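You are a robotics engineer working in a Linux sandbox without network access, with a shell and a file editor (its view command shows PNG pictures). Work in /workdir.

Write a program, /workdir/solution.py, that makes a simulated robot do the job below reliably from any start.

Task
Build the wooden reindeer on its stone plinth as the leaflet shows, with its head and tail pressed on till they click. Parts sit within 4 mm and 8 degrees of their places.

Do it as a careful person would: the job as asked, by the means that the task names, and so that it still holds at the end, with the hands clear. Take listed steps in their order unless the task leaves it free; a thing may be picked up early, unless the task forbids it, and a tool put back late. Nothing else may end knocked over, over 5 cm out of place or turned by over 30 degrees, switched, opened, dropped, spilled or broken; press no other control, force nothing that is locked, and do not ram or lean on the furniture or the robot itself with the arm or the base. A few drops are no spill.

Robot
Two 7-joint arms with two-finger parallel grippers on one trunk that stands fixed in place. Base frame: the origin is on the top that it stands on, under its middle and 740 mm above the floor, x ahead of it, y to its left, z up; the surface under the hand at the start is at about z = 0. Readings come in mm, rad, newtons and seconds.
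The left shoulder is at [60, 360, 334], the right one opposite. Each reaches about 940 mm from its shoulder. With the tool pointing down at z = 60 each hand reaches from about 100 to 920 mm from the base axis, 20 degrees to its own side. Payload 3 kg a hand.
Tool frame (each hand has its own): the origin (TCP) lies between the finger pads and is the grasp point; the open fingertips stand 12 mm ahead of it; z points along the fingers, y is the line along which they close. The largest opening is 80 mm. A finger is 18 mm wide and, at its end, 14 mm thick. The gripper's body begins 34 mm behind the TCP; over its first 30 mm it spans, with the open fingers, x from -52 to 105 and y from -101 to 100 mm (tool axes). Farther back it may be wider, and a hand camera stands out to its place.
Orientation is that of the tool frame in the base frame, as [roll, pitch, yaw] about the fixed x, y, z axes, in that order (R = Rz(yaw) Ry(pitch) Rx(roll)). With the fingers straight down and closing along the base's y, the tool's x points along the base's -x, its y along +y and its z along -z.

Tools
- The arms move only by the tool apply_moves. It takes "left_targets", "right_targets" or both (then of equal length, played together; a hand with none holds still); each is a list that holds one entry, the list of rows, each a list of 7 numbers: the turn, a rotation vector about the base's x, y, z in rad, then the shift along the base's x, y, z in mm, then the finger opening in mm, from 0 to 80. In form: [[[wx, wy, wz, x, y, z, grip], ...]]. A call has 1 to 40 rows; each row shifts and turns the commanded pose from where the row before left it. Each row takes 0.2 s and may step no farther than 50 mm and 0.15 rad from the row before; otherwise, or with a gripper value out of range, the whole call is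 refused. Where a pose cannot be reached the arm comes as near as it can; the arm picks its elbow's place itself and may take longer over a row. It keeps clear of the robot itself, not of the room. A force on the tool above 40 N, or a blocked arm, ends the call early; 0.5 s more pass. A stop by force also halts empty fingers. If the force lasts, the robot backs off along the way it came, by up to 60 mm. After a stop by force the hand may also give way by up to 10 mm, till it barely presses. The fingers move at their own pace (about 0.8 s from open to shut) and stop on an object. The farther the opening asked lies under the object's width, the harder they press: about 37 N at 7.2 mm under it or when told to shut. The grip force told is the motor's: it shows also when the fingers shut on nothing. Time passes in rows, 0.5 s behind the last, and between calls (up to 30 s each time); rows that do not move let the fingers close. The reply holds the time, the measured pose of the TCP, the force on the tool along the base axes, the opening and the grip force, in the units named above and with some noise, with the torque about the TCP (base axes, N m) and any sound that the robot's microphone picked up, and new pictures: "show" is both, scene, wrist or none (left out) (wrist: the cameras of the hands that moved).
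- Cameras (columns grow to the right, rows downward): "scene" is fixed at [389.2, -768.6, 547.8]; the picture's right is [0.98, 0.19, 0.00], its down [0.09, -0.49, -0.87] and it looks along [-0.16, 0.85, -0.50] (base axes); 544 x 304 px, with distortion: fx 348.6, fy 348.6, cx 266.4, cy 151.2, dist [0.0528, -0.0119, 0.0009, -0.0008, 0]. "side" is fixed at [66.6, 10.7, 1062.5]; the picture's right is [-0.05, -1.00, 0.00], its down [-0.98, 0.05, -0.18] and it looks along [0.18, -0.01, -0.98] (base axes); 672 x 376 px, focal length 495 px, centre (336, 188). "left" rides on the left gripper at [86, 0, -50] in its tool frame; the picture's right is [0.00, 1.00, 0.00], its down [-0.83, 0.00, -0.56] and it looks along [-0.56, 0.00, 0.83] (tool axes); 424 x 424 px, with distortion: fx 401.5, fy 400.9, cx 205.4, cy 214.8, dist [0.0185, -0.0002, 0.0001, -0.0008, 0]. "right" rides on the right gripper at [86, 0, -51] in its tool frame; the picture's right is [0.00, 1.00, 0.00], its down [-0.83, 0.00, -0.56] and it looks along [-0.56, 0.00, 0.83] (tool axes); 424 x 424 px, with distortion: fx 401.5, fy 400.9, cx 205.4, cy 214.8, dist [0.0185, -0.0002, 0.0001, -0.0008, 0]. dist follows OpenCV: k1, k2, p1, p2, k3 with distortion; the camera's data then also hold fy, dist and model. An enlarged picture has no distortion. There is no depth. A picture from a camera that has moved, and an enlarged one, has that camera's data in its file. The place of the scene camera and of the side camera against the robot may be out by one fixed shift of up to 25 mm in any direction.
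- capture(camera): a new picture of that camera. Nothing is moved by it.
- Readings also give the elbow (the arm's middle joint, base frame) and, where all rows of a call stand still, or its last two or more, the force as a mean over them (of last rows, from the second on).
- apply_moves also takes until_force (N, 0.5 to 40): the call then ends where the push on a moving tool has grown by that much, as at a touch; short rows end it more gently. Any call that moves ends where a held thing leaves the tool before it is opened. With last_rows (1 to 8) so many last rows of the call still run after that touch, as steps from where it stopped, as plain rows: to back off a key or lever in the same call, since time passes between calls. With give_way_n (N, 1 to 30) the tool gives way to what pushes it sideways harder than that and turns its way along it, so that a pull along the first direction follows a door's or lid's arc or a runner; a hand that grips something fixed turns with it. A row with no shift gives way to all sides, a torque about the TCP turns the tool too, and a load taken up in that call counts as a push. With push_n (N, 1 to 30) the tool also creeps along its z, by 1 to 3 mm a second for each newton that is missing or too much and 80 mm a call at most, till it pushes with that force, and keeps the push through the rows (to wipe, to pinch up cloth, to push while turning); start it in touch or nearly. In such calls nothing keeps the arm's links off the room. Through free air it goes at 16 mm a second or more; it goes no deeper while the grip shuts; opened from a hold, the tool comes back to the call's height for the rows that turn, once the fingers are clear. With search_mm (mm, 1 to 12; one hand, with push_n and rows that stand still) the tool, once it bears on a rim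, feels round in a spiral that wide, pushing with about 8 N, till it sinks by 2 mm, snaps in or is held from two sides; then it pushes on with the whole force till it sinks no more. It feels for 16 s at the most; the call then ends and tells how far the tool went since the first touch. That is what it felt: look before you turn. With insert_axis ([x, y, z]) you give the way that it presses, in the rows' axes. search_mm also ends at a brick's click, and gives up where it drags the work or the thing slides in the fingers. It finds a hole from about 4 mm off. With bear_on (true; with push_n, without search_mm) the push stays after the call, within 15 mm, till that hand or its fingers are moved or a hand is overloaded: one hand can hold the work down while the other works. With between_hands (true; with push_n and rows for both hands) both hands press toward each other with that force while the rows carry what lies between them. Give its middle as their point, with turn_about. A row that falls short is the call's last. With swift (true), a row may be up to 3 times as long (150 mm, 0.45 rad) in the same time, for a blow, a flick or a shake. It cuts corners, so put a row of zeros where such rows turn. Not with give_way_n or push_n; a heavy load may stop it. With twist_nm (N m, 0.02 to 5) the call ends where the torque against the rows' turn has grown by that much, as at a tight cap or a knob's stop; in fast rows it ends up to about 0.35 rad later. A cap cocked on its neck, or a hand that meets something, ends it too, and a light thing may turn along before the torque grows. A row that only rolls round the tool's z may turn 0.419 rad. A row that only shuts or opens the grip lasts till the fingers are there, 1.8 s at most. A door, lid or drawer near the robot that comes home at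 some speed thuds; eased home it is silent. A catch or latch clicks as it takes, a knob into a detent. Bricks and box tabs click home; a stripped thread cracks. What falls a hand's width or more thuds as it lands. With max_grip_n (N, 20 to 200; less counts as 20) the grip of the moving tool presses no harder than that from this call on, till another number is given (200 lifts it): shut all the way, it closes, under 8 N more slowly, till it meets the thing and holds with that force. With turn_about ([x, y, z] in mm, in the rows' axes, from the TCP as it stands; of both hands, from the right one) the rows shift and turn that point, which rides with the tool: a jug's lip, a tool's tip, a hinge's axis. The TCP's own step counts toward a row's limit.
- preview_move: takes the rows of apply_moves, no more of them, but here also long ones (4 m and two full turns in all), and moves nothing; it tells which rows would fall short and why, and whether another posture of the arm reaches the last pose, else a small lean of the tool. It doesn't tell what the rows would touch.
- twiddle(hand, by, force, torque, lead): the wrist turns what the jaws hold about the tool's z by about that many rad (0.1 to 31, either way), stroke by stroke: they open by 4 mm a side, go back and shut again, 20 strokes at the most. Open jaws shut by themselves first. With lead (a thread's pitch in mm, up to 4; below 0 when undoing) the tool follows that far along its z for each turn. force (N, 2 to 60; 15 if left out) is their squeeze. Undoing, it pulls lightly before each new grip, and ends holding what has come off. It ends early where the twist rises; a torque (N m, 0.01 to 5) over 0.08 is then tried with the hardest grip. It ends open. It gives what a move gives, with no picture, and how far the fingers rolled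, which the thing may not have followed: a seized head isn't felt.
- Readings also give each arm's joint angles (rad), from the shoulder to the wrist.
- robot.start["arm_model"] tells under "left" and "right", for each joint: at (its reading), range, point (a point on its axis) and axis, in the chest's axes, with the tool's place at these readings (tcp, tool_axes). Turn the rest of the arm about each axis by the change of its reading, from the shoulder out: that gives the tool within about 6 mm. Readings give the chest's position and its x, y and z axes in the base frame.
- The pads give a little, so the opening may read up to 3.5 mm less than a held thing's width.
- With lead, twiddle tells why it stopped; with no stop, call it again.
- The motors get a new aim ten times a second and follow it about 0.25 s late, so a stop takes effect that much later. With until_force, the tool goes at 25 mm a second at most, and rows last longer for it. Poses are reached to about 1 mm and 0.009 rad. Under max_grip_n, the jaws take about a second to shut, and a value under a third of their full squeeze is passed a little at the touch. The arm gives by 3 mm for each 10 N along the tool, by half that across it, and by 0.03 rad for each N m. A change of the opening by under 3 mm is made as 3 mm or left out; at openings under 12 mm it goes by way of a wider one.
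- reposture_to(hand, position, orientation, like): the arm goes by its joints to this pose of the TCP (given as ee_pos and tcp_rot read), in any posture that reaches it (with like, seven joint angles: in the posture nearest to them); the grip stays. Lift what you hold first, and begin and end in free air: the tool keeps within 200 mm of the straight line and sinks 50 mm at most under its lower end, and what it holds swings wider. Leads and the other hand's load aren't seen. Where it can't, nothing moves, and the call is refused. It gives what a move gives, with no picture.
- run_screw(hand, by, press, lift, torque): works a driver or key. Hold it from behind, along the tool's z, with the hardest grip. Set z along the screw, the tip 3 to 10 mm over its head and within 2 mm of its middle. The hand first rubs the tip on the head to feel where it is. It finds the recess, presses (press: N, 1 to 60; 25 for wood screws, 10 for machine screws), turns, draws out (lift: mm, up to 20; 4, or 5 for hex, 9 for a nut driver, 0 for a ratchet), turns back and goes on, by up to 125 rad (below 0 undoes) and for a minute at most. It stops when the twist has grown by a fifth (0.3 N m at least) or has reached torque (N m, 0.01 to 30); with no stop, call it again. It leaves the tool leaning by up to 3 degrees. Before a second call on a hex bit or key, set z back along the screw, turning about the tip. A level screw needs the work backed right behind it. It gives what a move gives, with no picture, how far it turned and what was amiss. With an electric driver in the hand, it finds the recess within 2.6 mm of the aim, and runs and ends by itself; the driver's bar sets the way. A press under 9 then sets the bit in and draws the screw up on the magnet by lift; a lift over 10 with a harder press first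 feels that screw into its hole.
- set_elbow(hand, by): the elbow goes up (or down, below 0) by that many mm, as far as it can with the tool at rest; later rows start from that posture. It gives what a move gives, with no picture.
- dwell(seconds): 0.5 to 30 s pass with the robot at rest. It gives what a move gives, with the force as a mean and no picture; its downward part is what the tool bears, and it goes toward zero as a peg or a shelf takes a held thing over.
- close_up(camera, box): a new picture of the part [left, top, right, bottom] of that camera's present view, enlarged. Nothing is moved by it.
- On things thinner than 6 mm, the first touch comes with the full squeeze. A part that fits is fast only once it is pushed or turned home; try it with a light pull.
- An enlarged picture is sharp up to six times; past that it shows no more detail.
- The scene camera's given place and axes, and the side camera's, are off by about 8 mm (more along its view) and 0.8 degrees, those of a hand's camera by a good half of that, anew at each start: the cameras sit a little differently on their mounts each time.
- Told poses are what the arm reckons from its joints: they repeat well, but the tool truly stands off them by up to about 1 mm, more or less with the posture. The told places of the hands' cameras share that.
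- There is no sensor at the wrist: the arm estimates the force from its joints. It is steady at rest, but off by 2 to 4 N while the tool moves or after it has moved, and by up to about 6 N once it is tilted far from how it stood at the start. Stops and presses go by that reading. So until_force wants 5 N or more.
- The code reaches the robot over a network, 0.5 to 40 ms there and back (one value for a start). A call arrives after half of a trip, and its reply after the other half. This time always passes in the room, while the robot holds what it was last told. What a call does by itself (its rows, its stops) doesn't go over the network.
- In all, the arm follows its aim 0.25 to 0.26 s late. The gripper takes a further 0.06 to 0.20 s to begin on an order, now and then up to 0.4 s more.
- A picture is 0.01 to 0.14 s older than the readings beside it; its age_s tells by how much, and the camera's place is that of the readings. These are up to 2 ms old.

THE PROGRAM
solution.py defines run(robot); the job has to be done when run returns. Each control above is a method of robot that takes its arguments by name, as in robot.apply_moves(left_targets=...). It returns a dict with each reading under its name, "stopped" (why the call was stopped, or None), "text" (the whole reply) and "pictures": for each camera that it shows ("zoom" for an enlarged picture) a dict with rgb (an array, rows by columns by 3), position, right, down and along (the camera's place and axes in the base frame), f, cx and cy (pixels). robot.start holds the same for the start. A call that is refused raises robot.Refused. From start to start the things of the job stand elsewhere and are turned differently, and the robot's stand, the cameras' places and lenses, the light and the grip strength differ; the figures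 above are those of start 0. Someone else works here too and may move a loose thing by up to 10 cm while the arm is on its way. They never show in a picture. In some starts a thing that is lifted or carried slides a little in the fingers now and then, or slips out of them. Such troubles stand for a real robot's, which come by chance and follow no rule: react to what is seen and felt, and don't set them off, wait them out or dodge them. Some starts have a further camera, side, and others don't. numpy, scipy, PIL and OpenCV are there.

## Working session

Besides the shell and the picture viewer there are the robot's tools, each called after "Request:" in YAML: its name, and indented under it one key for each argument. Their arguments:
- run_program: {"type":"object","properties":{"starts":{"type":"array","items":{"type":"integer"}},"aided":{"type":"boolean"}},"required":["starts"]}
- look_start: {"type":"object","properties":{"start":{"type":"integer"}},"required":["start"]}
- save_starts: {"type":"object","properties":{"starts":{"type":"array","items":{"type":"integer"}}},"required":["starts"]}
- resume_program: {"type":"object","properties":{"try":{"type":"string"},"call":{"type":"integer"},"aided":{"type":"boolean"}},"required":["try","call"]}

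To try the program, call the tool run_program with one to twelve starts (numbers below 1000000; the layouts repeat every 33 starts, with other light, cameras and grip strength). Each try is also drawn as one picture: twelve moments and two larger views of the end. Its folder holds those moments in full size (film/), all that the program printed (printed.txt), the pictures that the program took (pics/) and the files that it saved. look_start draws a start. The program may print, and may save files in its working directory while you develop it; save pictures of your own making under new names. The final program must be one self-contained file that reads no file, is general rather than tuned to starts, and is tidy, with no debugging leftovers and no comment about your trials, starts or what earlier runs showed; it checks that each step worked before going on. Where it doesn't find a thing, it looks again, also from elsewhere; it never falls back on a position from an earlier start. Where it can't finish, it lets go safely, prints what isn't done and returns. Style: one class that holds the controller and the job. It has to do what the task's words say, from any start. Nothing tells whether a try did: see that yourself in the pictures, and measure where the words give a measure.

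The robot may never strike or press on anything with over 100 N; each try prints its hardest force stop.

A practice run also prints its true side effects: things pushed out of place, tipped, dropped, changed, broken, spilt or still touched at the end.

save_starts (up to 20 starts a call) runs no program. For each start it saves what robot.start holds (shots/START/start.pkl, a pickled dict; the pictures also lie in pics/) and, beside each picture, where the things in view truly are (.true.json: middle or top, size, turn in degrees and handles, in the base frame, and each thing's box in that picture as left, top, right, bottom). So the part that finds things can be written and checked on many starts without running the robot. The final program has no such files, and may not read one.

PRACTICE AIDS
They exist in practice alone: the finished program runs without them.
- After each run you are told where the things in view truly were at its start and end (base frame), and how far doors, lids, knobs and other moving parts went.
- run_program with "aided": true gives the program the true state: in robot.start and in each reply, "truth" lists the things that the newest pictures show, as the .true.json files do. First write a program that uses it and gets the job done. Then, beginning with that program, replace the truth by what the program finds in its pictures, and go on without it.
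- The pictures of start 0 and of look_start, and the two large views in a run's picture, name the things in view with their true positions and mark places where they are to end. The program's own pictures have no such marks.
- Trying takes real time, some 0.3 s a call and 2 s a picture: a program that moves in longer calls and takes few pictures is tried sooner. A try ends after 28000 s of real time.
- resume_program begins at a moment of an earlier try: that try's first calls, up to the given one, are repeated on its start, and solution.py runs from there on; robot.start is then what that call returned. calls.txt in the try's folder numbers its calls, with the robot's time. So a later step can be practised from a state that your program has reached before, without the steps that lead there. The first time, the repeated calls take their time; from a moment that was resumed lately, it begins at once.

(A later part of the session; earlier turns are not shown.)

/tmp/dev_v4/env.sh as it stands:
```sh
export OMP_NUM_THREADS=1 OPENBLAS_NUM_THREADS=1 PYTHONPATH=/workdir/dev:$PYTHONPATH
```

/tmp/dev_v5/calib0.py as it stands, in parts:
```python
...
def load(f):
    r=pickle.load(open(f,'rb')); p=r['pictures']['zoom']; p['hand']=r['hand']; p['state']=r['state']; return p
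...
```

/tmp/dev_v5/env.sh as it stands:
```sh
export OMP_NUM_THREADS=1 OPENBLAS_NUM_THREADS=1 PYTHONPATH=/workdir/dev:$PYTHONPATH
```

```bash
cd /workdir; sed -n 1,370p dev/d_job.py
```

```text
    def blinds(self, things, margin=-0.2):
        """Things as far as they bar a camera's sight."""
        return [(thing.model, thing.pose, margin) for thing in things]

    # ------------------------------------------------------------ getting to know the table

    def rise(self):
        """Lift both hands clear of whatever stands on the table, and park them."""
        for hand in HANDS:
            x, y, z = self.tool(hand)[:3, 3]
            self.move(hand, frame([min(x, 500), np.clip(y, -500, 400), max(z, 400)], self.tool(hand)[:3, :3]), 40)
            self.park(hand)

    def overview(self, again):
        """Pictures of the whole table from above; from other places when it is looked over again."""
        views = []
        for hand, side in zip(HANDS, (1, -1)):
            for place in ((230, 430), (440, 380), (460, 100), (190, 130)):
                target = np.r_[np.multiply(place, [1, side]) + again * self.random.uniform(-90, 90, 2), 0]
                if self.look(hand, target, 76 if again else 90, [500]):
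                    views.append(self.snap(hand))
            self.park(hand)
        return views

    def on_table(self, place):
        """Whether a place lies on the table's top, outside the robot's feet and the camera post."""
        feet = [np.linalg.norm(place[:2] - arm.points[0, :2] + [10, 0]) for arm in self.arms.values()]
        return (-70 < place[0] < self.bounds.far - 5 and self.bounds.right < place[1] < self.bounds.left - 5
                and min(feet) > 96 and np.linalg.norm(place[:2]) > 55)

    def doubt(self, thing):
        """How much less a find counts for lying along a wall's foot, or where a closer look has found nothing."""
        x, y, _ = middle(thing)
        return 0.15 * (x > self.bounds.far - 20 or y > self.bounds.left - 20) + 0.08 * sum(
            decoy.kind == thing.kind and np.linalg.norm(middle(decoy) - middle(thing)) < 25 for decoy in self.decoys)

    def find_parts(self, views, wanted, known):
        """The wanted parts (a list of kinds), as far as views show them in places that known things don't fill."""
        backs, found = [thing for thing in self.built if thing.kind == "body"], []
        for tone in sorted({PARTS[kind].tone for kind in wanted}):
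            places = [(place, FLOORS) for place in spots(views, tone, self.tints, 30) if self.on_table(place)]
            for body in backs if tone != "wood" else ():
                top = carry(body.pose, [0, 0, 40])[2]
                places += [(place, (top,)) for place in spots(views, tone, self.tints, top + 8)
                           if box_distance(np.r_[place, top], *boxes_of(body)[0][:2]) < 10]
            found += filter(None, [identify(views, kind, place, 26, self.tints, known, 3, floors)
                                   for place, floors in places for kind in sorted(set(wanted)) if PARTS[kind].tone == tone])
        wanted, parts = list(wanted), []
        for thing in found:
            thing.score -= self.doubt(thing)
        for thing in sorted(found, key=lambda thing: -thing.score):
            if thing.kind in wanted and thing.score > 0.25 and not any(overlap(thing, other) for other in [*parts, *known]):
                wanted.remove(thing.kind)
                parts.append(thing)
        return sorted(parts, key=lambda thing: -thing.pose[2, 2])

    def survey(self):
        """Find the plinth, the edges of the table and the boards, calibrate the cameras, and find the parts."""
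        for again in (False, True, True):
            views = self.overview(again)
            self.tints = {hand: table_tint([view for view in views if view.hand == hand]) for hand in HANDS}
            plinth = find_plinth(views, self.tints)
            if plinth:
                self.bounds = find_room(views, self.tints)
                self.sheet, self.built = make_thing("sheet", self.bounds.sheet), [plinth]
                if self.calibrate(plinth):
                    break
        else:
            raise RuntimeError("the plinth was not found")
        for view in views:
            view.pose = view.told @ self.mounts[view.hand]
            view.blinds += self.blinds([self.sheet])
        self.boards = find_boards(views, self.tints)
        self.loose = self.find_parts(views, ORDER, self.built)
        if sum(thing.score > 0.48 for thing in self.loose) < len(ORDER):
            self.search()

    def calibrate(self, plinth):
        """Fit the places of both hand cameras to pictures of the plinth. False if they don't agree."""
        views, unseen = [], [slab([0, -900, 0], [900, 900, 110])]
        for hand in HANDS:
            own = []
            for along, reach in ((-50, 250), (50, 390), (40, 250), (-40, 390)):
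                if self.look(hand, carry(plinth.pose, [along, 0, 0]), 55, [reach, reach + 40], own, self.blinds([self.sheet]),
                             self.obstacles() + self.robot_obstacles(hand) + unseen):
                    own.append(self.snap(hand))
            views += own
            self.park(hand)
        plinth.slack = LEVEL
        mounts = {hand: np.eye(4) for hand in HANDS}
        fit(views, [plinth], (9, 7, 5, 3.5, 2.5, 1.5, 1, 0.6, 0.4), mounts=mounts)
        if len(views) < 6 or min(agreement([view], plinth) for view in views) < 0.4:
            return False
        self.mounts = mounts
        return True

    def search(self, *sure):
        """Look over the whole table again for the plinth, the boards, and the parts to be fitted but those that are sure."""
        views, wanted = self.overview(True), list(self.missing())
        for view in views:
            view.blinds += self.blinds([self.sheet])
        self.follow_plinth(views)
        for new in find_boards(views, self.tints):
            if new.match > 0.45 and all(spacing(old, new) > 4 for old in self.boards):
                self.boards = [new] + [old for old in self.boards if spacing(old, new) > 200]
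        for thing in sure:
            wanted.remove(thing.kind)
        found = [*self.find_parts(views, wanted, [*self.built, *sure]), *sure]
        for old in self.loose:
            missing = sum(thing.kind == old.kind for thing in found + self.built) < ORDER.count(old.kind)
            if missing and not any(overlap(old, new) for new in found):
                found.append(old)
        self.loose = found

    def follow_plinth(self, views):
        """If views show that the plinth has been moved, move all that is built along with it."""
        found, old = find_plinth(views, self.tints), self.built[0].pose
        if found:
            pose = fitted(views, make_thing("plinth", found.pose, LEVEL), (4, 2.5, 1.5, 1)).pose
            motion = min(pose @ FLIPPED, key=lambda twin: angle(twin[:3, 0], old[:3, 0])) @ inverse(old)
            corners = carry(old, found.model.corners)
            if np.abs(carry(motion, corners) - corners).max() > 2.5:
                for thing in self.built:
                    thing.pose = motion @ thing.pose

    def handiest(self, point, reach):
        """Both hands, first the one whose shoulder is more nearly at this reach from a point."""
        return sorted(HANDS, key=lambda hand: abs(np.linalg.norm((point - self.arms[hand].points[0])[:2]) - reach))

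    def views_of(self, hand, points, elevation, reach, span, blinds=()):
        """Two pictures of points from different sides, as far as a hand's camera gets there."""
        views = []
        for _ in range(2):
            if self.look(hand, points, elevation, [reach, reach + 60], views, self.blinds([*blinds, self.sheet])):
                views.append(self.snap(hand, np.mean(points, 0), span))
        return views

    def inspect(self, thing, look_round=True):
        """Measure a loose part from close by. If it isn't there, look for it nearby. False if it is gone."""
        hand = self.handiest(middle(thing), 330)[0]
        self.make_way(hand)
        others = without(self.loose + self.built, thing)
        points = middle(thing) + 0.3 * thing.model.radius * CORNERS
        views = self.views_of(hand, points, 58, 250, 3.2 * thing.model.radius + 30, others)
        found = len(views) == 2 and recognise(views, thing, self.tints, others)
        if found:
            thing.pose = refined(views, found)
            for board in self.boards:
                board.pose = fitted(views, make_thing("board", board.pose, TRIM), (3, 2, 1.2, 0.7)).pose
            return True
        if look_round:
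            for found in self.find_parts(self.views_of(hand, points, 76, 400, 600, others), [thing.kind], others):
                thing.pose = found.pose
                return self.inspect(thing, False)
        return False

    def locate(self, kind):
        """The last listed loose part of this kind, freshly measured; or None after a new search of the table."""
        for thing in [thing for thing in self.loose if thing.kind == kind][-1:]:
            expected = copy.copy(thing)
            if self.inspect(thing):
                if spacing(thing, expected) > 12:  # other things may have moved with it
                    self.search(thing)
                return thing
            self.loose = without(self.loose, thing)
            self.decoys.append(thing)
        self.search()
        return None

    # ------------------------------------------------------------ planning

    def parent(self, kind, things):
        return next(thing for thing in things if thing.kind == PARTS[kind].parent)

    def seats(self, kind):
        """The poses that a part of this kind may still take."""
        seats = self.offset @ self.parent(kind, self.built).pose @ PARTS[kind].seats
        taken = [thing.pose[:3, 3] for thing in self.built if thing.kind == kind]
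        return np.array([seat for seat in seats if all(np.linalg.norm(seat[:3, 3] - place) > 8 for place in taken)])

    def choice(self, kind, seats):
        """The seats to be tried first: for a leg the farther one, for the body that with more room round the head."""
        if kind == "leg":
            return seats[[seats[:, 0, 3].argmax()]]
        if kind != "body":
            return seats
        heads = carry(seats, [43, 0, 130])
        room = distance(heads[:, None], 0.0, self.obstacles(*self.built, *self.loose)[1:], 170)
        shoulders = np.array([arm.points[0] for arm in self.arms.values()])
        reach = np.linalg.norm(heads[:, None, :2] - shoulders[:, :2], axis=2)
        return seats[[np.argmax(room - 0.5 * np.maximum(0, 400 - reach).sum(1) - 0.05 * reach[:, 1])]]

    def free_spots(self, thing):
        """A few roomy spots on the table for a part, if possible far from everything tall."""
        places = np.array([(x, y, 10.0) for x in range(150, 640, 20)
                           for y in range(int(self.bounds.right) + 110, int(self.bounds.left) - 80, 20)])
        room, headroom = (distance(places[:, None] + height * Z, 0.0, self.obstacles(thing)[1:] + self.feet(), 180)
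                          for height in (0, 130))
        merit = np.minimum(room, headroom - 50) - np.linalg.norm(places[:, :2] - [350, 0], axis=1) / 50
        merit[room < thing.model.radius + 12] = -np.inf
        spots, least = [], merit.max() - 50
        while len(spots) < 4 and merit.max() > least:
            spots.append(places[merit.argmax()] * [1, 1, 0])
            merit[np.linalg.norm(places - spots[-1], axis=1) < 110] = -np.inf
        return np.reshape(spots, (-1, 3))

    def edge_spots(self, thing):
        """A few free spots for a part along the boards' edges, where a hand can come at it from lower down."""
        ways = turn(Z, [0, 90, 180, 270])
        inset, outside = ([[x, y, 0] for y in (-55, 55)] for x in (132 - thing.model.radius, 220))
        places, hands = (np.reshape([carry(board.pose, points @ ways) for board in self.boards], (-1, 1, 3))
                         for points in (inset, outside))
        obstacles = self.obstacles(thing, *self.boards)[1:] + self.feet()
        room = np.minimum(distance(places, thing.model.radius, obstacles, 80), distance(hands + 30 * Z, 50.0, obstacles, 80))
        return places[[k for k in np.argsort(-room)[:4] if room[k] > 25], 0]

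    def free_rests(self, thing, downs):
        """Poses in which a part could lie on free spots, with one of these sides down."""
        spots = np.vstack([self.free_spots(thing), self.edge_spots(thing)])
        poses = resting(thing.model, [(down, 0, range(0, 360, 45)) for down in downs])
        return (frame(spots[:, None]) @ poses).reshape(-1, 4, 4)

    def strain(self, thing, tools, rises):
        """By hand and grasp: the arm's effort, and its postures drawn back, at the part, and risen with it."""
        effort, joints = np.zeros((2, len(tools))), np.zeros((2, len(tools), 3, 7))
        for k, hand in enumerate(HANDS if len(tools) else ()):
            joints[k], effort[k] = self.postures(
                hand, course(tools, rises), self.obstacles(thing) + self.robot_obstacles(hand, PARKED),
                seeds=int(np.clip(3000 / len(tools), 6, 40)))
        for hand, miss in self.misses:
            effort[HANDS.index(hand), (np.abs(tools - miss)[:, :3] < [0.4, 0.4, 0.4, 20]).all((1, 2))] += 7
        return effort, joints

    def efforts(self, thing, poses, rises, costs, onward, most):
        """Grasp costs with the arms' effort added, by hand, direction, offset and pose; and the arms' postures.

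        Postures are sought only for so many grasps as promise most with their onward costs.
        """
        holds, bound = grasps(thing.kind)[0], costs + onward[..., None]
        order = np.argsort(bound.min(1), axis=None)[:min(most, np.isfinite(bound.min(1)).sum())]
        way, pose = np.unravel_index(order, bound[:, 0].shape)
        effort = np.full((2,) + bound[:, 0].shape, np.inf)
        joints = np.zeros(effort.shape + (3, 7))
        effort[:, way, pose], joints[:, way, pose] = self.strain(
            thing, poses[pose] @ holds[way, bound[way, :, pose].argmin(1)], rises[pose])
        return costs + effort[:, :, None], joints

    def plan(self, thing, goals, detour, tight):
        """The best hand, grasp and postures to take a part to one of these goals, or None.

        With a detour the part may instead be laid down where it can be taken in a better way.
        A tight plan leaves less room round the hand.
        """
        kind, twins = thing.kind, PARTS[thing.kind].twins
        holds, widths, own = grasps(kind)
        starts, ends = upright_twin(thing) @ twins, (goals[:, None] @ twins).reshape(-1, 4, 4)
        top = max(carry(other.pose, other.model.corners)[:, 2].max() for other in self.built)
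        heights = np.maximum(top + 22 - carry(ends, thing.model.corners)[..., 2].min(1), PARTS[kind].depth + 40)
        fixed, margin, most = self.obstacles(thing) + self.feet(7 * tight), 3.5 if tight else 6, 1400 if detour else 400
        picks = grasp_costs(kind, starts, fixed, margin, 60) + own[..., None]
        places, place_joints = self.efforts(
            thing, ends, heights, grasp_costs(kind, ends, fixed, 4, 45), own if detour else picks.min(2), most)
        rests = self.free_rests(thing, PARTS[kind].lays) if detour else []
        if len(rests):
            rises = np.full(len(rests), LIFT)
            lays, lay_joints = self.efforts(thing, rests, rises, grasp_costs(kind, rests, fixed, 6, 60), own, most)
            onward = places.min(3)
            for _ in range(3):
                via = lays + (lays + (onward + own)[..., None]).min((0, 1, 2)) + 0.5
                onward = np.minimum(onward, via.min(3))
            ends, heights = np.vstack([ends, rests]), np.r_[heights, rises]
            places, place_joints = np.concatenate([places, via], 3), np.concatenate([place_joints, lay_joints], 2)
        picks, pick_joints = self.efforts(thing, starts, np.full(len(starts), LIFT), picks, places.min((0, 3)), most)
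        total = picks.min(3) + places.min(3)
        best = k, way, offset = np.unravel_index(total.argmin(), total.shape)
        if not np.isfinite(total[best]):
            return None
        i, j = picks[best].argmin(), places[best].argmin()
        return Record(cost=total[best], hand=HANDS[k], hold=holds[way, offset], width=widths[way], margin=margin,
                      give=8, lift=LIFT * Z, start=starts[i], pick_joints=pick_joints[k, way, i], final=j < len(ends) - len(rests),
                      twin=twins[j % len(twins)], goal=ends[j], height=heights[j], place_joints=place_joints[k, way, j])

    def best_plan(self, thing):
        """A direct plan if there is a good one; else one with a detour, or with less room for the fingers."""
        seats = self.seats(thing.kind)
        choice, plans = self.choice(thing.kind, seats), []
        for goals, detour, tight in ((choice, False, False), (choice, True, False), (seats, True, True)):
            plans += filter(None, [self.plan(thing, goals, detour, tight)])
            if any(plan.cost < (16 if detour else 7) for plan in plans):
                break
        return min((plan for plan in plans if plan.cost < 16), key=lambda plan: plan.cost, default=None)

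    def pinch_plan(self, thing):
        """The best way to pinch a part just as it lies, so as to lay it down in a better way; or None."""
        found, obstacles = [], self.obstacles(thing) + self.feet(5)
        for axes in downward(HALF_ROUND, SLANTS).reshape(-1, 3, 3):
            tools, widths, costs = pinches(thing, axes)
            order = np.argsort(costs + 99 * (finger_room(tools, widths + 7, obstacles, 1) < 1))[:40]
            for flip in FLIPPED if len(order) else ():
                turned_tools = tools[order] @ flip
                way_out = carry(frame(-np.outer([8, 20, 35], axes[:, 2])) @ thing.pose, thing.model.skin)
                total = costs[order] + crowding(turned_tools, widths[order], obstacles, 3.5, 0) \
                    + layings(thing.kind, inverse(thing.pose) @ turned_tools)[1].min(1) \
                    + (angle(axes[:, 2], -Z) / 50) ** 2 + distance(way_out, 0.0, obstacles, 0).min() ** 2
                if total.min() < 30:
                    found.append((turned_tools[total.argmin()], widths[order][total.argmin()], total.min()))
        if not found:
            return None
        tools, widths, costs = map(np.array, zip(*found))
        effort, joints = self.strain(thing, tools, np.zeros(len(tools)))
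        k, i = np.unravel_index((costs + effort).argmin(), effort.shape)
        return None if np.isinf(effort[k, i]) else Record(
            cost=costs[i] + effort[k, i], hand=HANDS[k], hold=inverse(thing.pose) @ tools[i], width=widths[i], margin=3.5,
            give=widths[i], lift=-APPROACH * tools[i, :3, 2], start=thing.pose, pick_joints=joints[k, i])

    def neighbours(self, thing):
        """The loose parts near a part, the nearest first."""
        near = [other for other in without(self.loose, thing) if spacing(other, thing) < 220]
        return sorted(near, key=lambda other: spacing(other, thing) - other.model.radius)

    def blocker(self, thing):
        """The loose part that most keeps the fingers from a part, or None."""
        starts, own = upright_twin(thing) @ PARTS[thing.kind].twins, grasps(thing.kind)[2][..., None]
        return min([None, *self.neighbours(thing)], key=lambda other: bool(other) + (
            grasp_costs(thing.kind, starts, self.obstacles(thing, other) + self.feet(), 6, 60) + own).min())

    # ------------------------------------------------------------ taking a part and laying it down

    def settle(self, hand, goal, point=(0, 0, 0), within=0.35):
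        """Go to a pose, and make up for what the arm falls short of it at a point (in the tool frame). False if it stays off."""
        shift = goal[:3, 3] - self.tool(hand)[:3, 3]
        if np.linalg.norm(shift) < 3:
            self.move(hand, self.corrected(hand, goal), 8, still=1)
        elif not self.move(hand, goal, 8, still=1, until_force=10 if shift[2] < 0 else 30):
            return False
        for leave in within + 0.06 * np.arange(9):
            error = twist_between(self.tool(hand), goal, point)
            if np.linalg.norm(error[3:5]) < leave and abs(error[5]) < 2 * leave and np.linalg.norm(error[:3]) < 0.014:
                break
            if np.linalg.norm(error[3:]) > 4:
                break
            self.move(hand, nudged(self.aim[hand], 0.8 * error, carry(self.aim[hand], point)), 8, still=1)
        return np.linalg.norm(twist_between(self.tool(hand), goal, point)[3:5]) < within + 1

    def corrected(self, hand, goal):
        """The aim that brings the tool to a goal if the arm stays as far off its aim as it is now."""
        return goal @ inverse(self.tool(hand)) @ self.aim[hand]

    def lower(self, hand, length, force, step):
        """Go down till the push has grown by a force. True if it has."""
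        count = int(np.ceil(length / (30 * step)))
        return any(not self.move(hand, shifted(self.aim[hand], -length / count * Z), step, until_force=force)
                   for _ in range(count))

    def held(self, hand):
        """The held part, where the hand's reading puts it."""
        load, tool = self.load[hand], self.tool(hand)
        load.thing.pose, load.thing.slack, load.thing.slack_axes = tool @ load.grip, HELD, tool[:3, :3]
        load.thing.pivot = carry(inverse(load.grip), [0, 0, 3])
        return load.thing

    def reach_for(self, thing, plan):
        """Bring the open fingers round a part. False if it isn't where it was, or if they don't get there."""
        hand, others = plan.hand, without(self.loose + self.built, thing)
        thing.pose = plan.start
        self.make_way(hand)
        self.jaws(hand, plan.width + 2 * plan.margin)
        if self.travel(hand, plan.pick_joints[0], backed(thing.pose @ plan.hold, APPROACH)):
            view = self.snap(hand, middle(thing), 2.6 * thing.model.radius + 20)
```

```bash
cd /workdir; sed -n 371,740p dev/d_job.py
```

```text
            view.blinds += self.blinds(others) + self.blinds(self.boards, -1)
            seen = fitted([view], make_thing(thing.kind, thing.pose, KNOWN), (2.5, 1.5, 1, 0.6, 0.4))
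            if seen.match < 0.42:
                return False
            thing.pose = seen.pose
            grasp = thing.pose @ plan.hold
            if self.in_reach(hand, grasp, shifted(grasp, plan.lift / 2)):
                if self.move(hand, backed(grasp, 4), 6, until_force=9):
                    self.settle(hand, backed(grasp, 3), within=0.6)
                    self.move(hand, self.corrected(hand, grasp), 1, until_force=7)
                if np.linalg.norm(twist_between(grasp, self.tool(hand))[3:]) < 2.8:
                    return True
                self.move(hand, backed(grasp, APPROACH), 6)
                self.misses += itertools.product(HANDS, grasp @ FLIPPED)
                return False
        self.misses.append((hand, plan.start @ plan.hold))
        return False

    def pick(self, thing, plan):
        """Take a part and lift it. False if it isn't in the hand afterwards."""
        hand = plan.hand
        if not self.reach_for(thing, plan):
            return False
        self.jaws(hand, 0)
        self.loose = without(self.loose, thing)
        self.load[hand] = Record(thing=thing, opening=plan.width + 8, grip=inverse(plan.hold))
        if not (self.holding(hand) and -plan.give < self.gap(hand) - plan.width < 4):
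            self.misses.append((hand, plan.start @ plan.hold))
            self.loose.append(self.let_go(hand))
            return False
        for share, step in ((0.27, 3), (0.73, 10)):
            if self.holding(hand):
                self.move(hand, shifted(self.aim[hand], share * plan.lift), step)
        return self.holding(hand)

    def let_go(self, hand):
        """Open the fingers and draw the hand back along them. Returns the part that they held."""
        thing, opening = self.held(hand), self.load[hand].opening
        self.load[hand] = None
        self.jaws(hand, opening)
        self.move(hand, backed(self.aim[hand], APPROACH), 6)
        return make_thing(thing.kind, thing.pose)

    def lay_down(self, hand):
        """Lower the held part till it touches down or the hand all but touches the table, and let go of it."""
        room = self.hand_room(hand, self.tool(hand)[None], self.obstacles()[:1], 200)[0]
        self.lower(hand, min(lowest(self.held(hand)) + 3, room - 1) - 25, 8, 5)
        if self.holding(hand):
            self.lower(hand, 25, 6, 1.2)
        self.loose.append(fallen(self.let_go(hand)))

    def put_away(self, hand):
        """Lay the held part on a free spot of the table, on the handiest side that the grip allows."""
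        thing, grip = self.held(hand), self.load[hand].grip
        heights, costs = (array[0] for array in layings(thing.kind, inverse(grip)[None]))
        axes = downward(range(0, 360, 30), SLANTS)
        tools = frame(-(axes @ carry(grip, thing.model.centre)) * [1, 1, 0] + np.outer(heights, Z), axes)
        tools = shifted(tools, self.free_spots(thing)[:, None, None]).reshape(-1, 4, 4)
        self.make_way(hand)
        room = self.hand_room(hand, tools, self.obstacles()[1:] + self.feet())
        costs = np.where(room > 12, np.resize(costs, len(tools)), np.inf)
        if self.holding(hand) and self.go_to_best(hand, shifted(tools, LIFT * Z), costs, sink=LIFT):
            self.lay_down(hand)

    def clear_hand(self, hand):
        """Empty a hand after a step went wrong; False if it can't. A part that has left it is expected below it."""
        if self.load[hand] and self.holding(hand):
            self.move(hand, shifted(self.aim[hand], 40 * Z), 6)
            self.put_away(hand)
        if self.load[hand] and not self.holding(hand):
            self.loose.append(fallen(self.held(hand)))
            self.load[hand] = None
            self.move(hand, shifted(self.aim[hand], 30 * Z), 10)
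        return self.load[hand] is None

    # ------------------------------------------------------------ fitting a part

    def goal_of(self, kind, plan):
        """The free seat next to the planned one, turned as the plan has it."""
        return min(self.seats(kind) @ plan.twin,
                   key=lambda goal: np.linalg.norm(twist_between(goal, plan.goal) * [100, 100, 100, 1, 1, 1]))

    def carry_over(self, hand, goal, plan):
        """Carry the held part to where it hovers over a goal. False if it doesn't get there."""
        tool = goal @ inverse(self.load[hand].grip)
        self.make_way(hand)
        joints, cost = self.postures(hand, course(tool[None], [plan.height]), self.obstacles() + self.robot_obstacles(hand),
                                     12, plan.place_joints[0])
        if np.isfinite(cost[0]) and self.travel(hand, joints[0, 2], shifted(tool, plan.height * Z)):
            plan.place_joints = joints[0]
            if self.holding(hand) and self.in_reach(hand, tool):
                return True
        if self.holding(hand):
            self.misses.append((hand, tool))
        return False

    def watch(self, hand, plan, earlier=()):
        """Bring the other hand's camera to where it sees the held part meet its seat."""
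        thing = self.held(hand)
        part, goal = PARTS[thing.kind], self.goal_of(thing.kind, plan)
        hover = shifted(goal, (part.depth + 9) * Z)
        entries = carry(goal @ inverse(plan.twin), part.tips) + (part.depth + 1) * Z
        points = np.vstack([entries + offset for offset in (4 * X, -4 * X, 4 * Y, -4 * Y, 6 * Z)])
        blinds = self.blinds(self.built + self.loose + [self.sheet]) + [
            (thing.model, hover, -0.2), (hand_shape(round(self.gap(hand)), True), hover @ inverse(self.load[hand].grip), 3)]
        obstacles = self.obstacles() + self.robot_obstacles(OTHER[hand], np.vstack([self.joints(hand), plan.place_joints]))
        return self.look(OTHER[hand], points, 25, [200, 260, 330, 420], earlier, blinds, obstacles, self.tool(hand)[:3, 1])

    def stands_still(self, camera):
        """Whether a camera sees what is built where it was. If not, it looks for the plinth from above."""
        view, things = self.snap(camera), [copy.copy(thing) for thing in self.built]
        fit([view], [], (3, 2, 1.2, 0.7), things)
        if max(agreement([view], thing, without(things, thing)) for thing in things) > 0.55:
            return True
        self.follow_plinth(self.views_of(camera, [middle(self.built[0])], 62, 430, 900))
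        return False

    def close_view(self, camera, thing, goal):
        """A picture that spans a part and its seat."""
        points = np.vstack([carry(pose, thing.model.corners) for pose in (thing.pose, goal)])
        return self.snap(camera, (points.min(0) + points.max(0)) / 2, np.linalg.norm(np.ptp(points, axis=0)) + 25)

    def note_parent(self, thing):
        """Take over where a fit of a part has found what that part goes onto."""
        self.offset = self.parent(thing.kind, thing.joined).pose @ inverse(self.parent(thing.kind, self.built).pose)

    def measure(self, hand, views, slack, least):
        """Fit the held part and what it goes onto to views. Returns how well the part matches, or 0 if less than asked."""
        thing = self.held(hand)
        thing.slack = slack
        best = best_fit(views, [moved(thing, slip) for slip in (SLIPS if slack is HELD else SLIPS[:1])], self.built)
        if best.match < least:
            return 0
        self.note_parent(best)
        self.load[hand].grip = inverse(self.tool(hand)) @ best.pose
        return best.match

    def align(self, hand, plan, height):
        """Hold the part over its seat, at a height above where they meet. False if the arm doesn't get there."""
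        kind, grip = self.held(hand).kind, self.load[hand].grip
        tip = carry(grip @ inverse(plan.twin), np.mean(PARTS[kind].tips, 0))
        goal = shifted(self.goal_of(kind, plan), (PARTS[kind].depth + height) * Z)
        return self.settle(hand, goal @ inverse(grip), tip, 0.3 if height < 5 else 1.5) and self.holding(hand)

    def both_views(self, hand, plan):
        """Pictures of the held part and its seat: the other hand's, and the holding hand's."""
        thing = self.held(hand)
        return [self.close_view(camera, thing, self.goal_of(thing.kind, plan)) for camera in (OTHER[hand], hand)]

    def line_up(self, hand, plan, least):
        """Bring the held part to just above its seat, by the pictures of both hands. False if it isn't seen well."""
        if not self.align(hand, plan, 26):
            return False
        views = self.both_views(hand, plan)
        if self.measure(hand, views, HELD, least):
            self.align(hand, plan, 9)
            views = self.both_views(hand, plan)
        if self.holding(hand) and self.watch(hand, plan, views[:1]):
            views.append(self.close_view(OTHER[hand], self.held(hand), self.goal_of(self.held(hand).kind, plan)))
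        match = self.holding(hand) and self.measure(hand, views, HELD, least)
        return bool(match and self.align(hand, plan, 2) and self.measure(hand, self.both_views(hand, plan), FIRM, match - 0.14)
                    and self.align(hand, plan, 1.2))

    def shortfall(self, hand, plan):
        """How far the held part stands above its seat."""
        thing = self.held(hand)
        return thing.pose[2, 3] - self.goal_of(thing.kind, plan)[2, 3]

    def press(self, hand, length):
        """Push down in short steps till something clicks, the push is firm or a length is used up; then ease off."""
        rest, floor = self.force(hand)[2], self.tool(hand)[2, 3] - length
        for _ in range(20):
            push = self.force(hand)[2] - rest
            if self.clicked or push > 31 or self.tool(hand)[2, 3] < floor or self.lower(hand, 2, max(5, 36 - push), 1):
                break
        self.move(hand, self.tool(hand))

    def slide_home(self, hand, plan, feel):
        """Slide the lined-up part onto its seat; if it bears on the rim, maybe feel for the way in. True if it is in."""
        part = PARTS[self.held(hand).kind]
        self.lower(hand, part.depth + 5, 7, 1)
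        if feel and self.holding(hand) and self.shortfall(hand, plan) > part.depth - 3:
            self.move(hand, self.aim[hand], still=2, push_n=9, search_mm=3, insert_axis=[0, 0, -1])
            self.aim[hand] = self.tool(hand)
        if not self.holding(hand) or self.shortfall(hand, plan) > part.depth - 3:
            return False
        if part.clicks:
            self.press(hand, self.shortfall(hand, plan) + 4)
        elif self.shortfall(hand, plan) > 1.5:
            self.lower(hand, self.shortfall(hand, plan) + 5, 14, 0.7)
        return part.clicks or self.shortfall(hand, plan) < 3

    def insert(self, hand, plan):
        """Carry the held part over its seat, line it up and slide it home. False if that didn't work."""
        kind, self.clicked = self.held(hand).kind, False
        for _ in range(2):
            if not (self.carry_over(hand, self.goal_of(kind, plan), plan) and self.watch(hand, plan)):
                return False
            if self.stands_still(OTHER[hand]):
                break
        return any(self.holding(hand) and self.line_up(hand, plan, 0.54 - 0.03 * attempt)
                   and self.slide_home(hand, plan, attempt > 0) for attempt in range(4))

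    def seen_on_seat(self, kind, seat):
        """The part as the cameras see it on or just above a seat, from where they are or else from elsewhere; or None."""
        starts = on_seat(kind, seat)
        best = best_fit([self.close_view(hand, starts[0], shifted(seat, 10 * Z)) for hand in HANDS], starts, self.built)
        if best.match < 0.55:
            self.loose.append(starts[0])
            hand = self.handiest(seat[:3, 3], 400)[0]
            self.make_way(hand)
            points = carry(seat, MODELS[kind].corners[::4])
            views = self.views_of(hand, points, 35, 250, 2 * MODELS[kind].radius + 70, self.built)
            best = best_fit(views, starts, self.built)
            self.loose.pop()
        if best.match < 0.5:
            return None
        self.note_parent(best)
        return make_thing(kind, best.pose)

    def touch(self, point, stroke, obstacles):
        """Set a hand's shut fingertips on a point, with room to make a stroke from there. Returns the hand, or None."""
        slants = np.array([-40, -20, 0, 20, 40])
        tips = [[(-slant / 6, y, 12.3) for y in (-11, -7, 7, 11)] for slant in slants]
        tools = (frame(point, downward(range(0, 360, 30), slants))[:, :, None] @ inverse(frame(tips))).reshape(-1, 4, 4)
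        room = np.minimum.reduce([np.minimum(finger_room(at, 0, obstacles), palm_room(at, obstacles))
                                  for at in (tools, shifted(tools, stroke / 2), shifted(tools, stroke))])
        lead = point - carry(tools, [0, 0, 12.3])
        costs = (angle(tools[:, :3, 2], -Z) / 12) ** 2 + 8 / np.maximum(room, 1) + np.linalg.norm(lead - 7 * unit(stroke), axis=1) / 4
        for hand in self.handiest(point, 520) if room.max() > 1.5 else ():
            self.make_way(hand)
            self.jaws(hand, 0)
            if self.go_to_best(hand, shifted(tools, 30 * Z), np.where(room > 1.5, costs, np.inf), sink=30):
                self.lower(hand, 34, 6, 1.2)
                return hand
        return None

    def thumb(self, thing):
        """Press a part home with the shut fingertips."""
        self.loose.append(thing)
        hand = self.touch(carry(thing.pose, [0, 0, thing.model.corners[:, 2].max()]), -10 * Z, self.obstacles(thing))
        if hand:
            self.press(hand, PARTS[thing.kind].depth + 3)
            self.move(hand, shifted(self.aim[hand], APPROACH * Z), 6)
        self.loose.pop()

    def drag(self, thing):
        """Draw a part that the fingers can't get round toward free room, with the fingertips on its top. False if they can't."""
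        points, obstacles = carry(thing.pose, thing.model.skin), self.obstacles(thing) + self.feet()
        depths = points[:, 2].max() - points[:, 2]
        tops = [points[depths < 0.7].mean(0), *self.random.permutation(points[depths < 3])[:8]]
        ways = turn(Z, ROUND) @ X
        room = sum(distance(points + length * ways[:, None], 0.0, obstacles[1:], 100) for length in (10, 25, 50))
        for stroke, top in itertools.product(30 * ways[np.argsort(-room)[:3]], tops):
            hand = self.touch(top, stroke, obstacles)
            if hand:
                self.move(hand, shifted(self.aim[hand], -1.2 * Z))
                self.move(hand, shifted(self.aim[hand], stroke), 2, until_force=14)
                self.move(hand, shifted(self.aim[hand], APPROACH * Z), 6)
                thing.pose = shifted(thing.pose, stroke / 2)
                return True
        return False

    def confirm(self, released, plan):
        """See that a part that has left the hand sits on its seat, and press it on if it has still to click.

        False if it doesn't sit there; it is then listed as loose.
        """
        kind, part = released.kind, PARTS[released.kind]
        seat = self.goal_of(kind, plan) @ inverse(plan.twin)
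        thing = self.seen_on_seat(kind, seat) if np.linalg.norm((released.pose - seat)[:2, 3]) < 40 else None
        if thing is None:
            self.loose.append(fallen(released))
            return False
        seat = self.goal_of(kind, plan) @ inverse(plan.twin)
        error = twist_between(seat, thing.pose)
        turned_by = np.degrees(np.linalg.norm(error[:2] if len(part.twins) > 2 else error[:3]))
        if turned_by < 7 and np.linalg.norm(error[3:5]) < 3:
            for _ in range(2 * part.clicks):
                if not self.clicked:
                    self.thumb(thing)
                    thing.pose, error[5] = shifted(thing.pose, -error[5] * Z), 0
            if error[5] < 3:
                self.built.append(make_thing(kind, inverse(self.offset) @ seat @ frame(axes=spin(error[2] * Z))))
                return True
        self.loose.append(thing)
        return False

    def lay_aside(self, thing, plan):
        """Take a part to the place on the table that a plan has for it."""
        if self.pick(thing, plan) and self.carry_over(plan.hand, plan.goal, plan):
            self.lay_down(plan.hand)

    def clear_away(self, thing):
        """Take a part that is in the way to a free spot. False if there is no plan for that."""
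        for downs in (PARTS[thing.kind].lays, [-thing.pose[2, :3]]) if self.inspect(thing) else ():
            plan = self.plan(thing, self.free_rests(thing, downs), False, False)
            if plan:
                self.lay_aside(thing, plan)
                return True
        return False

    def make_room(self, thing):
        """Help a part that can't be taken to its seat: pinch it and lay it elsewhere, clear its way, or drag it clear."""
        plan = None if pegged(thing) else self.pinch_plan(thing)
        if plan:
            return self.pick(thing, plan) and self.put_away(plan.hand)
        blocker = self.blocker(thing)
        return (blocker and self.clear_away(blocker) or not pegged(thing) and self.drag(thing)
                or any(self.clear_away(other) for other in without(self.neighbours(thing), blocker)))

    def fit_part(self, kind):
        """One attempt to bring a part of this kind to its seat, or nearer to it. True if it sits there afterwards."""
        self.offset, thing = np.eye(4), self.locate(kind)
        if thing is None:
            return False
        plan = self.best_plan(thing)
        if plan is None:
            self.make_room(thing)
        elif not plan.final:
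            self.lay_aside(thing, plan)
        elif self.pick(thing, plan) and (self.insert(plan.hand, plan) or not self.holding(plan.hand)):
            return self.confirm(self.let_go(plan.hand), plan)
        return False

    def attempt(self, kind):
        """Empty the hands and fit a part. If an arm has met something unforeseen, look the table over first."""
        try:
            if not all([self.clear_hand(hand) for hand in HANDS]):
                return False
            if self.bumped:
                self.search()
                self.bumped = False
            return self.fit_part(kind)
        except InterruptedError as error:
            print(f"Stopped: {error}.")
            self.bumped = True
            return False

    def missing(self):
        """The kinds of the parts that are still to be fitted."""
        return ORDER[len(self.built[1:]):]

    def build(self):
        self.rise()
        self.survey()
        for kind in ORDER:
            if not any(self.attempt(kind) for _ in range(ATTEMPTS)):
                raise RuntimeError(f"the {kind} could not be fitted")
            if PARTS[kind].clicks and not self.clicked:
                print(f"The {kind} was pressed on firmly, but no click was heard.")

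    def withdraw(self):
        """Lay down whatever is still held, and take both hands out of the way."""
        for step in (self.clear_hand, self.park):
            for hand in HANDS * 2:
                with contextlib.suppress(InterruptedError, self.robot.Refused):
                    step(hand)


def run(robot):
    builder = ReindeerBuilder(robot)
    try:
        builder.build()
    except Exception as error:
        print(f"Not finished: {error}. Still to be fitted: {', '.join(builder.missing())}.")
    builder.withdraw()
```

```bash
cd /workdir; . dev/env.sh; cat /tmp/t18.py; cat dev/dbg.py; ls; ls tries 2>/dev/null | tail -20
```

```text
from cases import *
for f in sorted(glob.glob('/workdir/runs/0[12][0-9]_*/log.pkl')):
    if 'REFUSED' not in open(f.replace('log.pkl','trace.txt')).read(): continue
    log=pickle.load(open(f,'rb')); b=ReindeerBuilder(Record(start=log[0][2]))
    for i,(n,k,r) in enumerate(log):
        if isinstance(r,str) and n=='reposture_to':
            h=k['hand']; a=b.joints(h); g=np.array(k['like']); q=np.linspace(a,g,40); T=forward(b.arms[h],q)[0][:,:3,3]
            d=T-T[0]; u=unit(T[-1]-T[0]); off=np.linalg.norm(d-np.clip(d@u,0,np.linalg.norm(T[-1]-T[0]))[:,None]*u,axis=1).max()
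            room=b.room_for(h,q,b.robot_obstacles(h)+b.obstacles()[4:8])
            print(f.split('/')[3][4:],i,h,a,g,'off %.0f sink %.0f'%(off,min(T[0,2],T[-1,2])-T[:,2].min()),room.min(0)[:2].round(),room.argmin(0)[:2],'gap',b.gap(h))
        elif not isinstance(r,str) and 'left_ee_pos' in r: b.state=r


import time as _time, pickle as _pickle, sys as _sys, traceback as _tb
np.set_printoptions(suppress=True, precision=2, linewidth=200)
_OUT = []
_DIR = '.'
def _p(*a):
    _OUT.append(' '.join(str(x) for x in a))
class Logged:
    def __init__(s, robot):
        s.r = robot; s.start = robot.start; s.Refused = robot.Refused; s.log = [('start', {}, robot.start)]
    def __getattr__(s, name):
        f = getattr(s.r, name)
        def call(**k):
            try: rep = f(**k)
            except s.Refused as e:
                s.log.append((name, k, str(e))); _p('     REFUSED', name, str(e)[:200]); raise
            s.log.append((name, k, rep))
            if rep.get('stopped') and 'as much as was asked' not in rep['stopped']: _p('     STOP', len(s.log) - 1, name, rep['stopped'][:300])
            if name == 'preview_move' and 'short' in rep['text']: _p('     PREVIEW', rep['text'][:300])
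            extra = [x for x in rep if x not in ('stopped', 'text', 'time_s', 'pictures', 'truth') and not x.startswith(('left', 'right', 'chest', 'stopped in', 'head pan', 'stops so'))]
            if name in ('apply_moves', 'reposture_to', 'dwell') and extra: _p('     NOTE', len(s.log) - 1, [(x, rep[x]) for x in extra])
            return rep
        return call
def _pose(p):
    return '%s yaw %.1f tilt %.1f' % (p[:3, 3].round(1), np.degrees(np.arctan2(p[1, 0], p[0, 0])), angle(p[:3, 2], Z))
def _draw(views, things, name):
    ims = []
    views = [copy.copy(v) for v in views]; things = [copy.copy(t) for t in things]
    if views and len(things) > 1: fit(views, [], (3, 2, 1.2, .7), [copy.copy(t) for t in things])
    for view in views:
        im = np.ascontiguousarray(view.rgb[..., ::-1])
        for t in things:
            for u in outline(view, t.model, t.pose, [(o.model, o.pose, -.2) for o in things if o is not t]).pixels:
                cv2.circle(im, tuple(np.round(u * 16).astype(int)), 5, (255, 255, 0), -1, cv2.LINE_AA, 4)
        ims.append(im)
    if ims: cv2.imwrite(_DIR + '/' + name + '.jpg', np.hstack(ims))
_LAST = {}
def _keep(name):
    f = globals()[name]
    def g(*a, **k):
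        _LAST[name] = f(*a, **k); return _LAST[name]
    globals()[name] = g
for _n in ('recognise', 'best_fit', 'fitted'): _keep(_n)
def _wrap(name, after):
    f = getattr(ReindeerBuilder, name, None)
    if f is None: return
    def g(self, *a, **k):
        t0 = _time.process_time(); n0 = len(self._views)
        r = f(self, *a, **k)
        text = after(self, r, self._views[n0:], *a, **k)
        if text is not None: _p('%d %s:' % (len(self.robot.log) - 1, name), text, '(%.0fs)' % (_time.process_time() - t0) if _time.process_time() - t0 > 3 else '')
        return r
    setattr(ReindeerBuilder, name, g)
ReindeerBuilder._views = []
_wrap('snap', lambda s, r, v, *a, **k: s._views.append(r))
_wrap('calibrate', lambda s, r, v, p: '%s %s agree %s mounts %s' % (r, _pose(p.pose), np.array([agreement([w], p) for w in v]), [twist_between(np.eye(4), m) * [57.3, 57.3, 57.3, 1, 1, 1] for m in s.mounts.values()]))
_loose = lambda s, r, v, *a, **k: '%s boards %s\n' % (_pose(s.built[0].pose), [_pose(b.pose) for b in s.boards]) + '\n'.join('      %s %s tilt %.0f sc %.2f' % (t.kind, middle(t).round(), angle(t.pose[:3, 2], Z), getattr(t, 'score', 0)) for t in s.loose)
_wrap('survey', _loose); _wrap('search', _loose)
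def _insp(s, r, v, t, *a):
    _draw(v[-2:], [t], 'd%03d_inspect_%s' % (len(s.robot.log) - 1, t.kind))
    return '%s %s %s mid %s %s agree [%.2f]' % (r, v[0].hand if v else '', t.kind, middle(t).round(1), _pose(t.pose), getattr(_LAST.get('recognise'), 'score', 0))
_wrap('inspect', _insp)
_wrap('best_plan', lambda s, r, v, t, *a, **k: 'None' if r is None else '%s%s cost %.1f w %s hold %s slant %.0f %.0f goal %s q %s %s' % ('' if r.final else 'DETOUR ', r.hand, r.cost, r.width, r.hold[:3, 3].round(1), angle((r.start @ r.hold)[:3, 2], -Z), angle((r.goal @ r.hold)[:3, 2], -Z), _pose(r.goal), r.pick_joints[1], r.place_joints[1]))
_wrap('pinch_plan', lambda s, r, v, t: 'None' if r is None else '%s cost %.1f w %.1f hold %s axis %s slant %.0f down %s' % (r.hand, r.cost, r.width, r.hold[:3, 3].round(1), r.hold[:3, 1].round(2), angle(r.lift, Z), -t.pose[2, :3]))
def _pick(s, r, v, t, plan):
    if not r: _draw(v, [t], 'd%03d_pick_%s' % (len(s.robot.log) - 1, t.kind))
    return '%s gap %s force %s shift %s agree %s' % (r, s.gap(plan.hand), s.force(plan.hand), twist_between(plan.start, t.pose, t.model.centre)[3:], '[%.2f]' % _LAST['fitted'].match)
_wrap('pick', _pick)
def _meas(s, r, v, hand, views, slack, least):
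    t = s.held(hand); _draw(views, [t] + s.built, 'd%03d_measure_%s' % (len(s.robot.log) - 1, t.kind))
    plan = s._plan; g = s.goal_of(t.kind, plan); tip = carry(inverse(plan.twin), np.mean(PARTS[t.kind].tips, 0))
    d = twist_between(plan.hold, inverse(s.load[hand].grip)) * [57.3, 57.3, 57.3, 1, 1, 1]
    return '%s agree [%.2f] n %d inhand %s off %s base %s' % (bool(r), _LAST['best_fit'].match, len(views), d.round(1), (twist_between(g, t.pose, tip) * [57.3, 57.3, 57.3, 1, 1, 1]).round(1), (twist_between(np.eye(4), s.offset, g[:3, 3]) * [57.3, 57.3, 57.3, 1, 1, 1]).round(1))
_wrap('measure', _meas)
def _off(s, hand):
    t = s.held(hand); plan = s._plan; tip = carry(inverse(plan.twin), np.mean(PARTS[t.kind].tips, 0))
    return (twist_between(s.goal_of(t.kind, plan), t.pose, tip) * [57.3, 57.3, 57.3, 1, 1, 1]).round(1)
_wrap('align', lambda s, r, v, hand, plan, h: 'h %s off %s' % (h, _off(s, hand)) if h < 2 else None)
_wrap('lower', lambda s, r, v, hand, *a: '%s %s F %s gap %s off %s' % (r, np.round(a, 1), s.force(hand), s.gap(hand), _off(s, hand) if s.load[hand] and getattr(s._plan, 'final', 0) and s.load[hand].thing.kind == ORDER[len(s.built) - 1] else '') if a[0] > 2 else None)
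_wrap('watch', lambda s, r, v, hand, plan, *e: None if r else 'FAILED')
_wrap('look', lambda s, r, v, *a, **k: None if r else 'FAILED')
_wrap('route', lambda s, r, v, hand, q, o, w, n: None if w[2] else 'LOW %s %s' % (hand, 'FAILED' if r is None else len(r)))
_wrap('travel', lambda s, r, v, hand, q, *a: None if r else 'FAILED %s %s' % (hand, q))
_wrap('park', lambda s, r, v, hand: None if r else 'FAILED ' + hand)
def _ss(s, r, v, cam):
    if not r: _draw(v, s.built, 'd%03d_moved' % (len(s.robot.log) - 1))
    return None if r else 'FALSE %s' % _pose(s.built[0].pose)
_wrap('stands_still', _ss)
_wrap('press', lambda s, r, v, hand, l: 'clicked %s %s' % (s.clicked, _off(s, hand) if s.load[hand] else ''))
_wrap('blocker', lambda s, r, v, *a: str(r and r.kind))
_wrap('thumb', lambda s, r, v, *a: 'THUMB')
_wrap('drag', lambda s, r, v, *a: 'DRAG')
_wrap('touch', lambda s, r, v, *a: '%s %s' % (r, _pose(s.tool(r)) if r else ''))
_wrap('put_away', lambda s, r, v, *a: 'PUT AWAY')
_wrap('lay_down', lambda s, r, v, *a: 'laid at %s' % middle(s.loose[-1]).round())
_wrap('carry_over', lambda s, r, v, *a: None if r else 'FAILED')
_wrap('line_up', lambda s, r, v, *a: None if r else 'FAILED')
_wrap('slide_home', lambda s, r, v, *a: None if r else 'FAILED')
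def _seen(s, r, v, kind, seat):
    _draw(v, s.built + ([r] if r else []), 'd%03d_seat_%s' % (len(s.robot.log) - 1, kind))
    return '%s agree [%.2f] n %d off %s' % ('NONE' if r is None else 'seen', _LAST['best_fit'].match, len(v), (twist_between(seat, _LAST['best_fit'].pose) * [57.3, 57.3, 57.3, 1, 1, 1]).round(1))
_wrap('seen_on_seat', _seen)
_pk = ReindeerBuilder.pick
def _pick2(self, thing, plan):
    self._plan = plan; return _pk(self, thing, plan)
ReindeerBuilder.pick = _pick2
def _fp(s, r, v, kind):
    if not r: return '%s FALSE' % kind
    t = s.built[-1]
    par = next(b for b in s.built if b.kind == PARTS[kind].parent)
    return 'DONE %s mid %s rel %s t=%.0f\n' % (kind, middle(t).round(1), _pose(inverse(par.pose) @ t.pose), s.state['time_s'])
_wrap('fit_part', _fp)
SABOTAGE = 0.0
_rp = ReindeerBuilder.reposture
def _rp2(self, hand, joints, pose=None):
    if SABOTAGE and self.load[hand] and self.holding(hand) and self.load[hand].thing.kind not in self.__dict__.setdefault('_dropped', []) \
            and _RNG.random() < SABOTAGE:
        self._dropped.append(self.load[hand].thing.kind)
        _rp(self, hand, self.joints(hand) + _RNG.random() * (joints - self.joints(hand)))
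        if self.holding(hand):
            _p('     SABOTAGE', self.load[hand].thing.kind, middle(self.held(hand)).round())
            self.jaws(hand, self.gap(hand) + 8); self.robot.dwell(seconds=1.0); self.jaws(hand, 0)
        self.state = dict(self.state, stopped='the held thing left the tool')
        return False
    return _rp(self, hand, joints, pose)
ReindeerBuilder.reposture = _rp2
def run(robot):
    global _RNG
    _RNG = np.random.default_rng(int(robot.start['pictures']['left']['rgb'].sum()))
    robot = Logged(robot); t0 = _time.time()
    try:
        b = ReindeerBuilder(robot)
        try: b.build()
        finally: b.withdraw()
    except Exception:
        _p(_tb.format_exc()[-1500:]); print('ENDED BY', _tb.format_exc()[-200:])
    finally:
        _p('real %.0f cpu %.0f' % (_time.time() - t0, _time.process_time()))
        open(_DIR + '/trace.txt', 'w').write('\n'.join(_OUT))
        if _DIR == '.': _pickle.dump(robot.log, open('log.pkl', 'wb'))
dev
dump.py
pics
runs
shots
solution.py
start0
```

```bash
cd /workdir; . dev/env.sh; python -c "
import pickle,glob
p=sorted(glob.glob('shots/*/start.pkl'))[0]
s=pickle.load(open(p,'rb'))
for h in ('left','right'):
    print(s['arm_model'][h]['range'])
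"; cat /tmp/t10.py; cat dev/replay.py
```

```text
[[-2.86234, 2.86234], [-1.72788, 1.72788], [-2.86234, 2.86234], [0.10472, 3.03687], [-2.86234, 2.86234], [-0.57596, 3.12414], [-3.64774, 2.07694]]
[[-2.86234, 2.86234], [-1.72788, 1.72788], [-2.86234, 2.86234], [0.10472, 3.03687], [-2.86234, 2.86234], [-0.57596, 3.12414], [-3.64774, 2.07694]]
import pickle,numpy as np,sys
np.set_printoptions(suppress=True,precision=2,linewidth=200)
log=pickle.load(open('/workdir/runs/%s/log.pkl'%sys.argv[1],'rb'))
for i in range(int(sys.argv[2]),int(sys.argv[3])):
    n,k,r=log[i]
    if n=='reposture_to':
        h=k['hand']; print(i,h,'goal',np.array(k['position']),np.array(k['orientation']),np.array(k['like']),'\n    got',r[h+'_ee_pos'],r[h+'_tcp_rot'],r[h+'_joint angles'],r[h+'_contact_force'],r['time_s'],r[h+'_finger_gap'])
    elif n=='apply_moves':
        h='left' if 'left_targets' in k else 'right'; print(i,h,'move',r[h+'_ee_pos'],r[h+'_tcp_rot'],r[h+'_joint angles'],r['time_s'],r[h+'_finger_gap'])
    else: print(i,n)
print(log[384][2]['text'])
"""Replays a run's log through its own solution and dumps the fitting cases."""
import sys,pickle,importlib.util,copy,os
d='/workdir/runs/'+sys.argv[1]
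spec=importlib.util.spec_from_file_location('sol',d+'/solution.py'); S=importlib.util.module_from_spec(spec); sys.modules['sol']=S; spec.loader.exec_module(S)
log=pickle.load(open(d+'/log.pkl','rb'))
class Ref(Exception): pass
class Fake:
    Refused=Ref
    def __init__(s): s.start=log[0][2]; s.i=0
    def __getattr__(s,name):
        def call(**k):
            s.i+=1; n,kk,rep=log[s.i]
            assert n==name,(s.i,n,name)
            if isinstance(rep,str): raise Ref(rep)
            return rep
        return call
os.makedirs('/tmp/rp',exist_ok=True); S._DIR='/tmp/rp'
cases=[]; B=S.ReindeerBuilder
def slim(v): return dict(rgb=v.rgb,told=v.told,pose=v.pose,f=v.f,centre=v.centre,hand=v.hand,blinds=list(v.blinds))
def th(t): return copy.copy(t)
def wrap(name,before,after):
    f=getattr(B,name)
    def g(self,*a,**k):
        n0=len(self._views); c=before(self,*a,**k); r=f(self,*a,**k)
        c.update(after(self,r,self._views[n0:])); c.update(name=name,call=fake.i,tints=self.tints,run=sys.argv[1]); cases.append(c); return r
    setattr(B,name,g)
snap=B.snap
def snap2(self,*a,**k):
    v=snap(self,*a,**k); v.first=v.pose; return v
B.snap=snap2
def fresh(v): return dict(slim(v),pose=v.first)
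wrap('measure',lambda s,hand,views,slack,*a:dict(views=[fresh(v) for v in views],thing=th(s.held(hand)),built=[th(b) for b in s.built],hand=hand,tool=s.tool(hand),slack=slack),lambda s,r,v:dict(result=r))
wrap('seen_on_seat',lambda s,kind,seat:dict(kind=kind,seat=seat,built=[th(b) for b in s.built]),lambda s,r,v:dict(result=r is not None,views=[fresh(w) for w in v]))
wrap('inspect',lambda s,t,*a:dict(boards=[th(b) for b in s.boards],thing=th(t),others=[th(b) for b in s.built+s.loose if b is not t]),lambda s,r,v:dict(result=r,views=[fresh(w) for w in v[:2]]))
wrap('reach_for',lambda s,t,plan:dict(boards=[th(b) for b in s.boards],hold=plan.hold,width=plan.width,margin=plan.margin,thing=S.make_thing(t.kind,plan.start),others=[th(b) for b in s.built+s.loose if b is not t]),lambda s,r,v:dict(result=r,views=[fresh(w) for w in v[:1]]))
def world(s): return dict(state={k:v for k,v in s.state.items() if k!='pictures'},arms=s.arms,load={h:copy.copy(l) for h,l in s.load.items()},built=[th(b) for b in s.built],loose=[th(b) for b in s.loose],boards=s.boards,bounds=s.bounds,sheet=s.sheet,mounts=s.mounts,misses=list(s.misses),aim=dict(s.aim),told_mount=s.told_mount,opening=dict(s.opening),decoys=list(s.decoys))
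wrap('travel',lambda s,hand,q,*a:dict(world=world(s),hand=hand,goal=q,views=None),lambda s,r,v:dict(result=r))
wrap('best_plan',lambda s,t:dict(world=world(s),index=[o is t for o in s.loose].index(True),views=None),lambda s,r,v:dict(result=r))
fake=Fake(); S.run(fake)
print(sys.argv[1],len(cases),fake.i,len(log)-1,S._OUT[-2][-200:])
pickle.dump(cases,open('/tmp/cases_%s.pkl'%sys.argv[1],'wb'))
```

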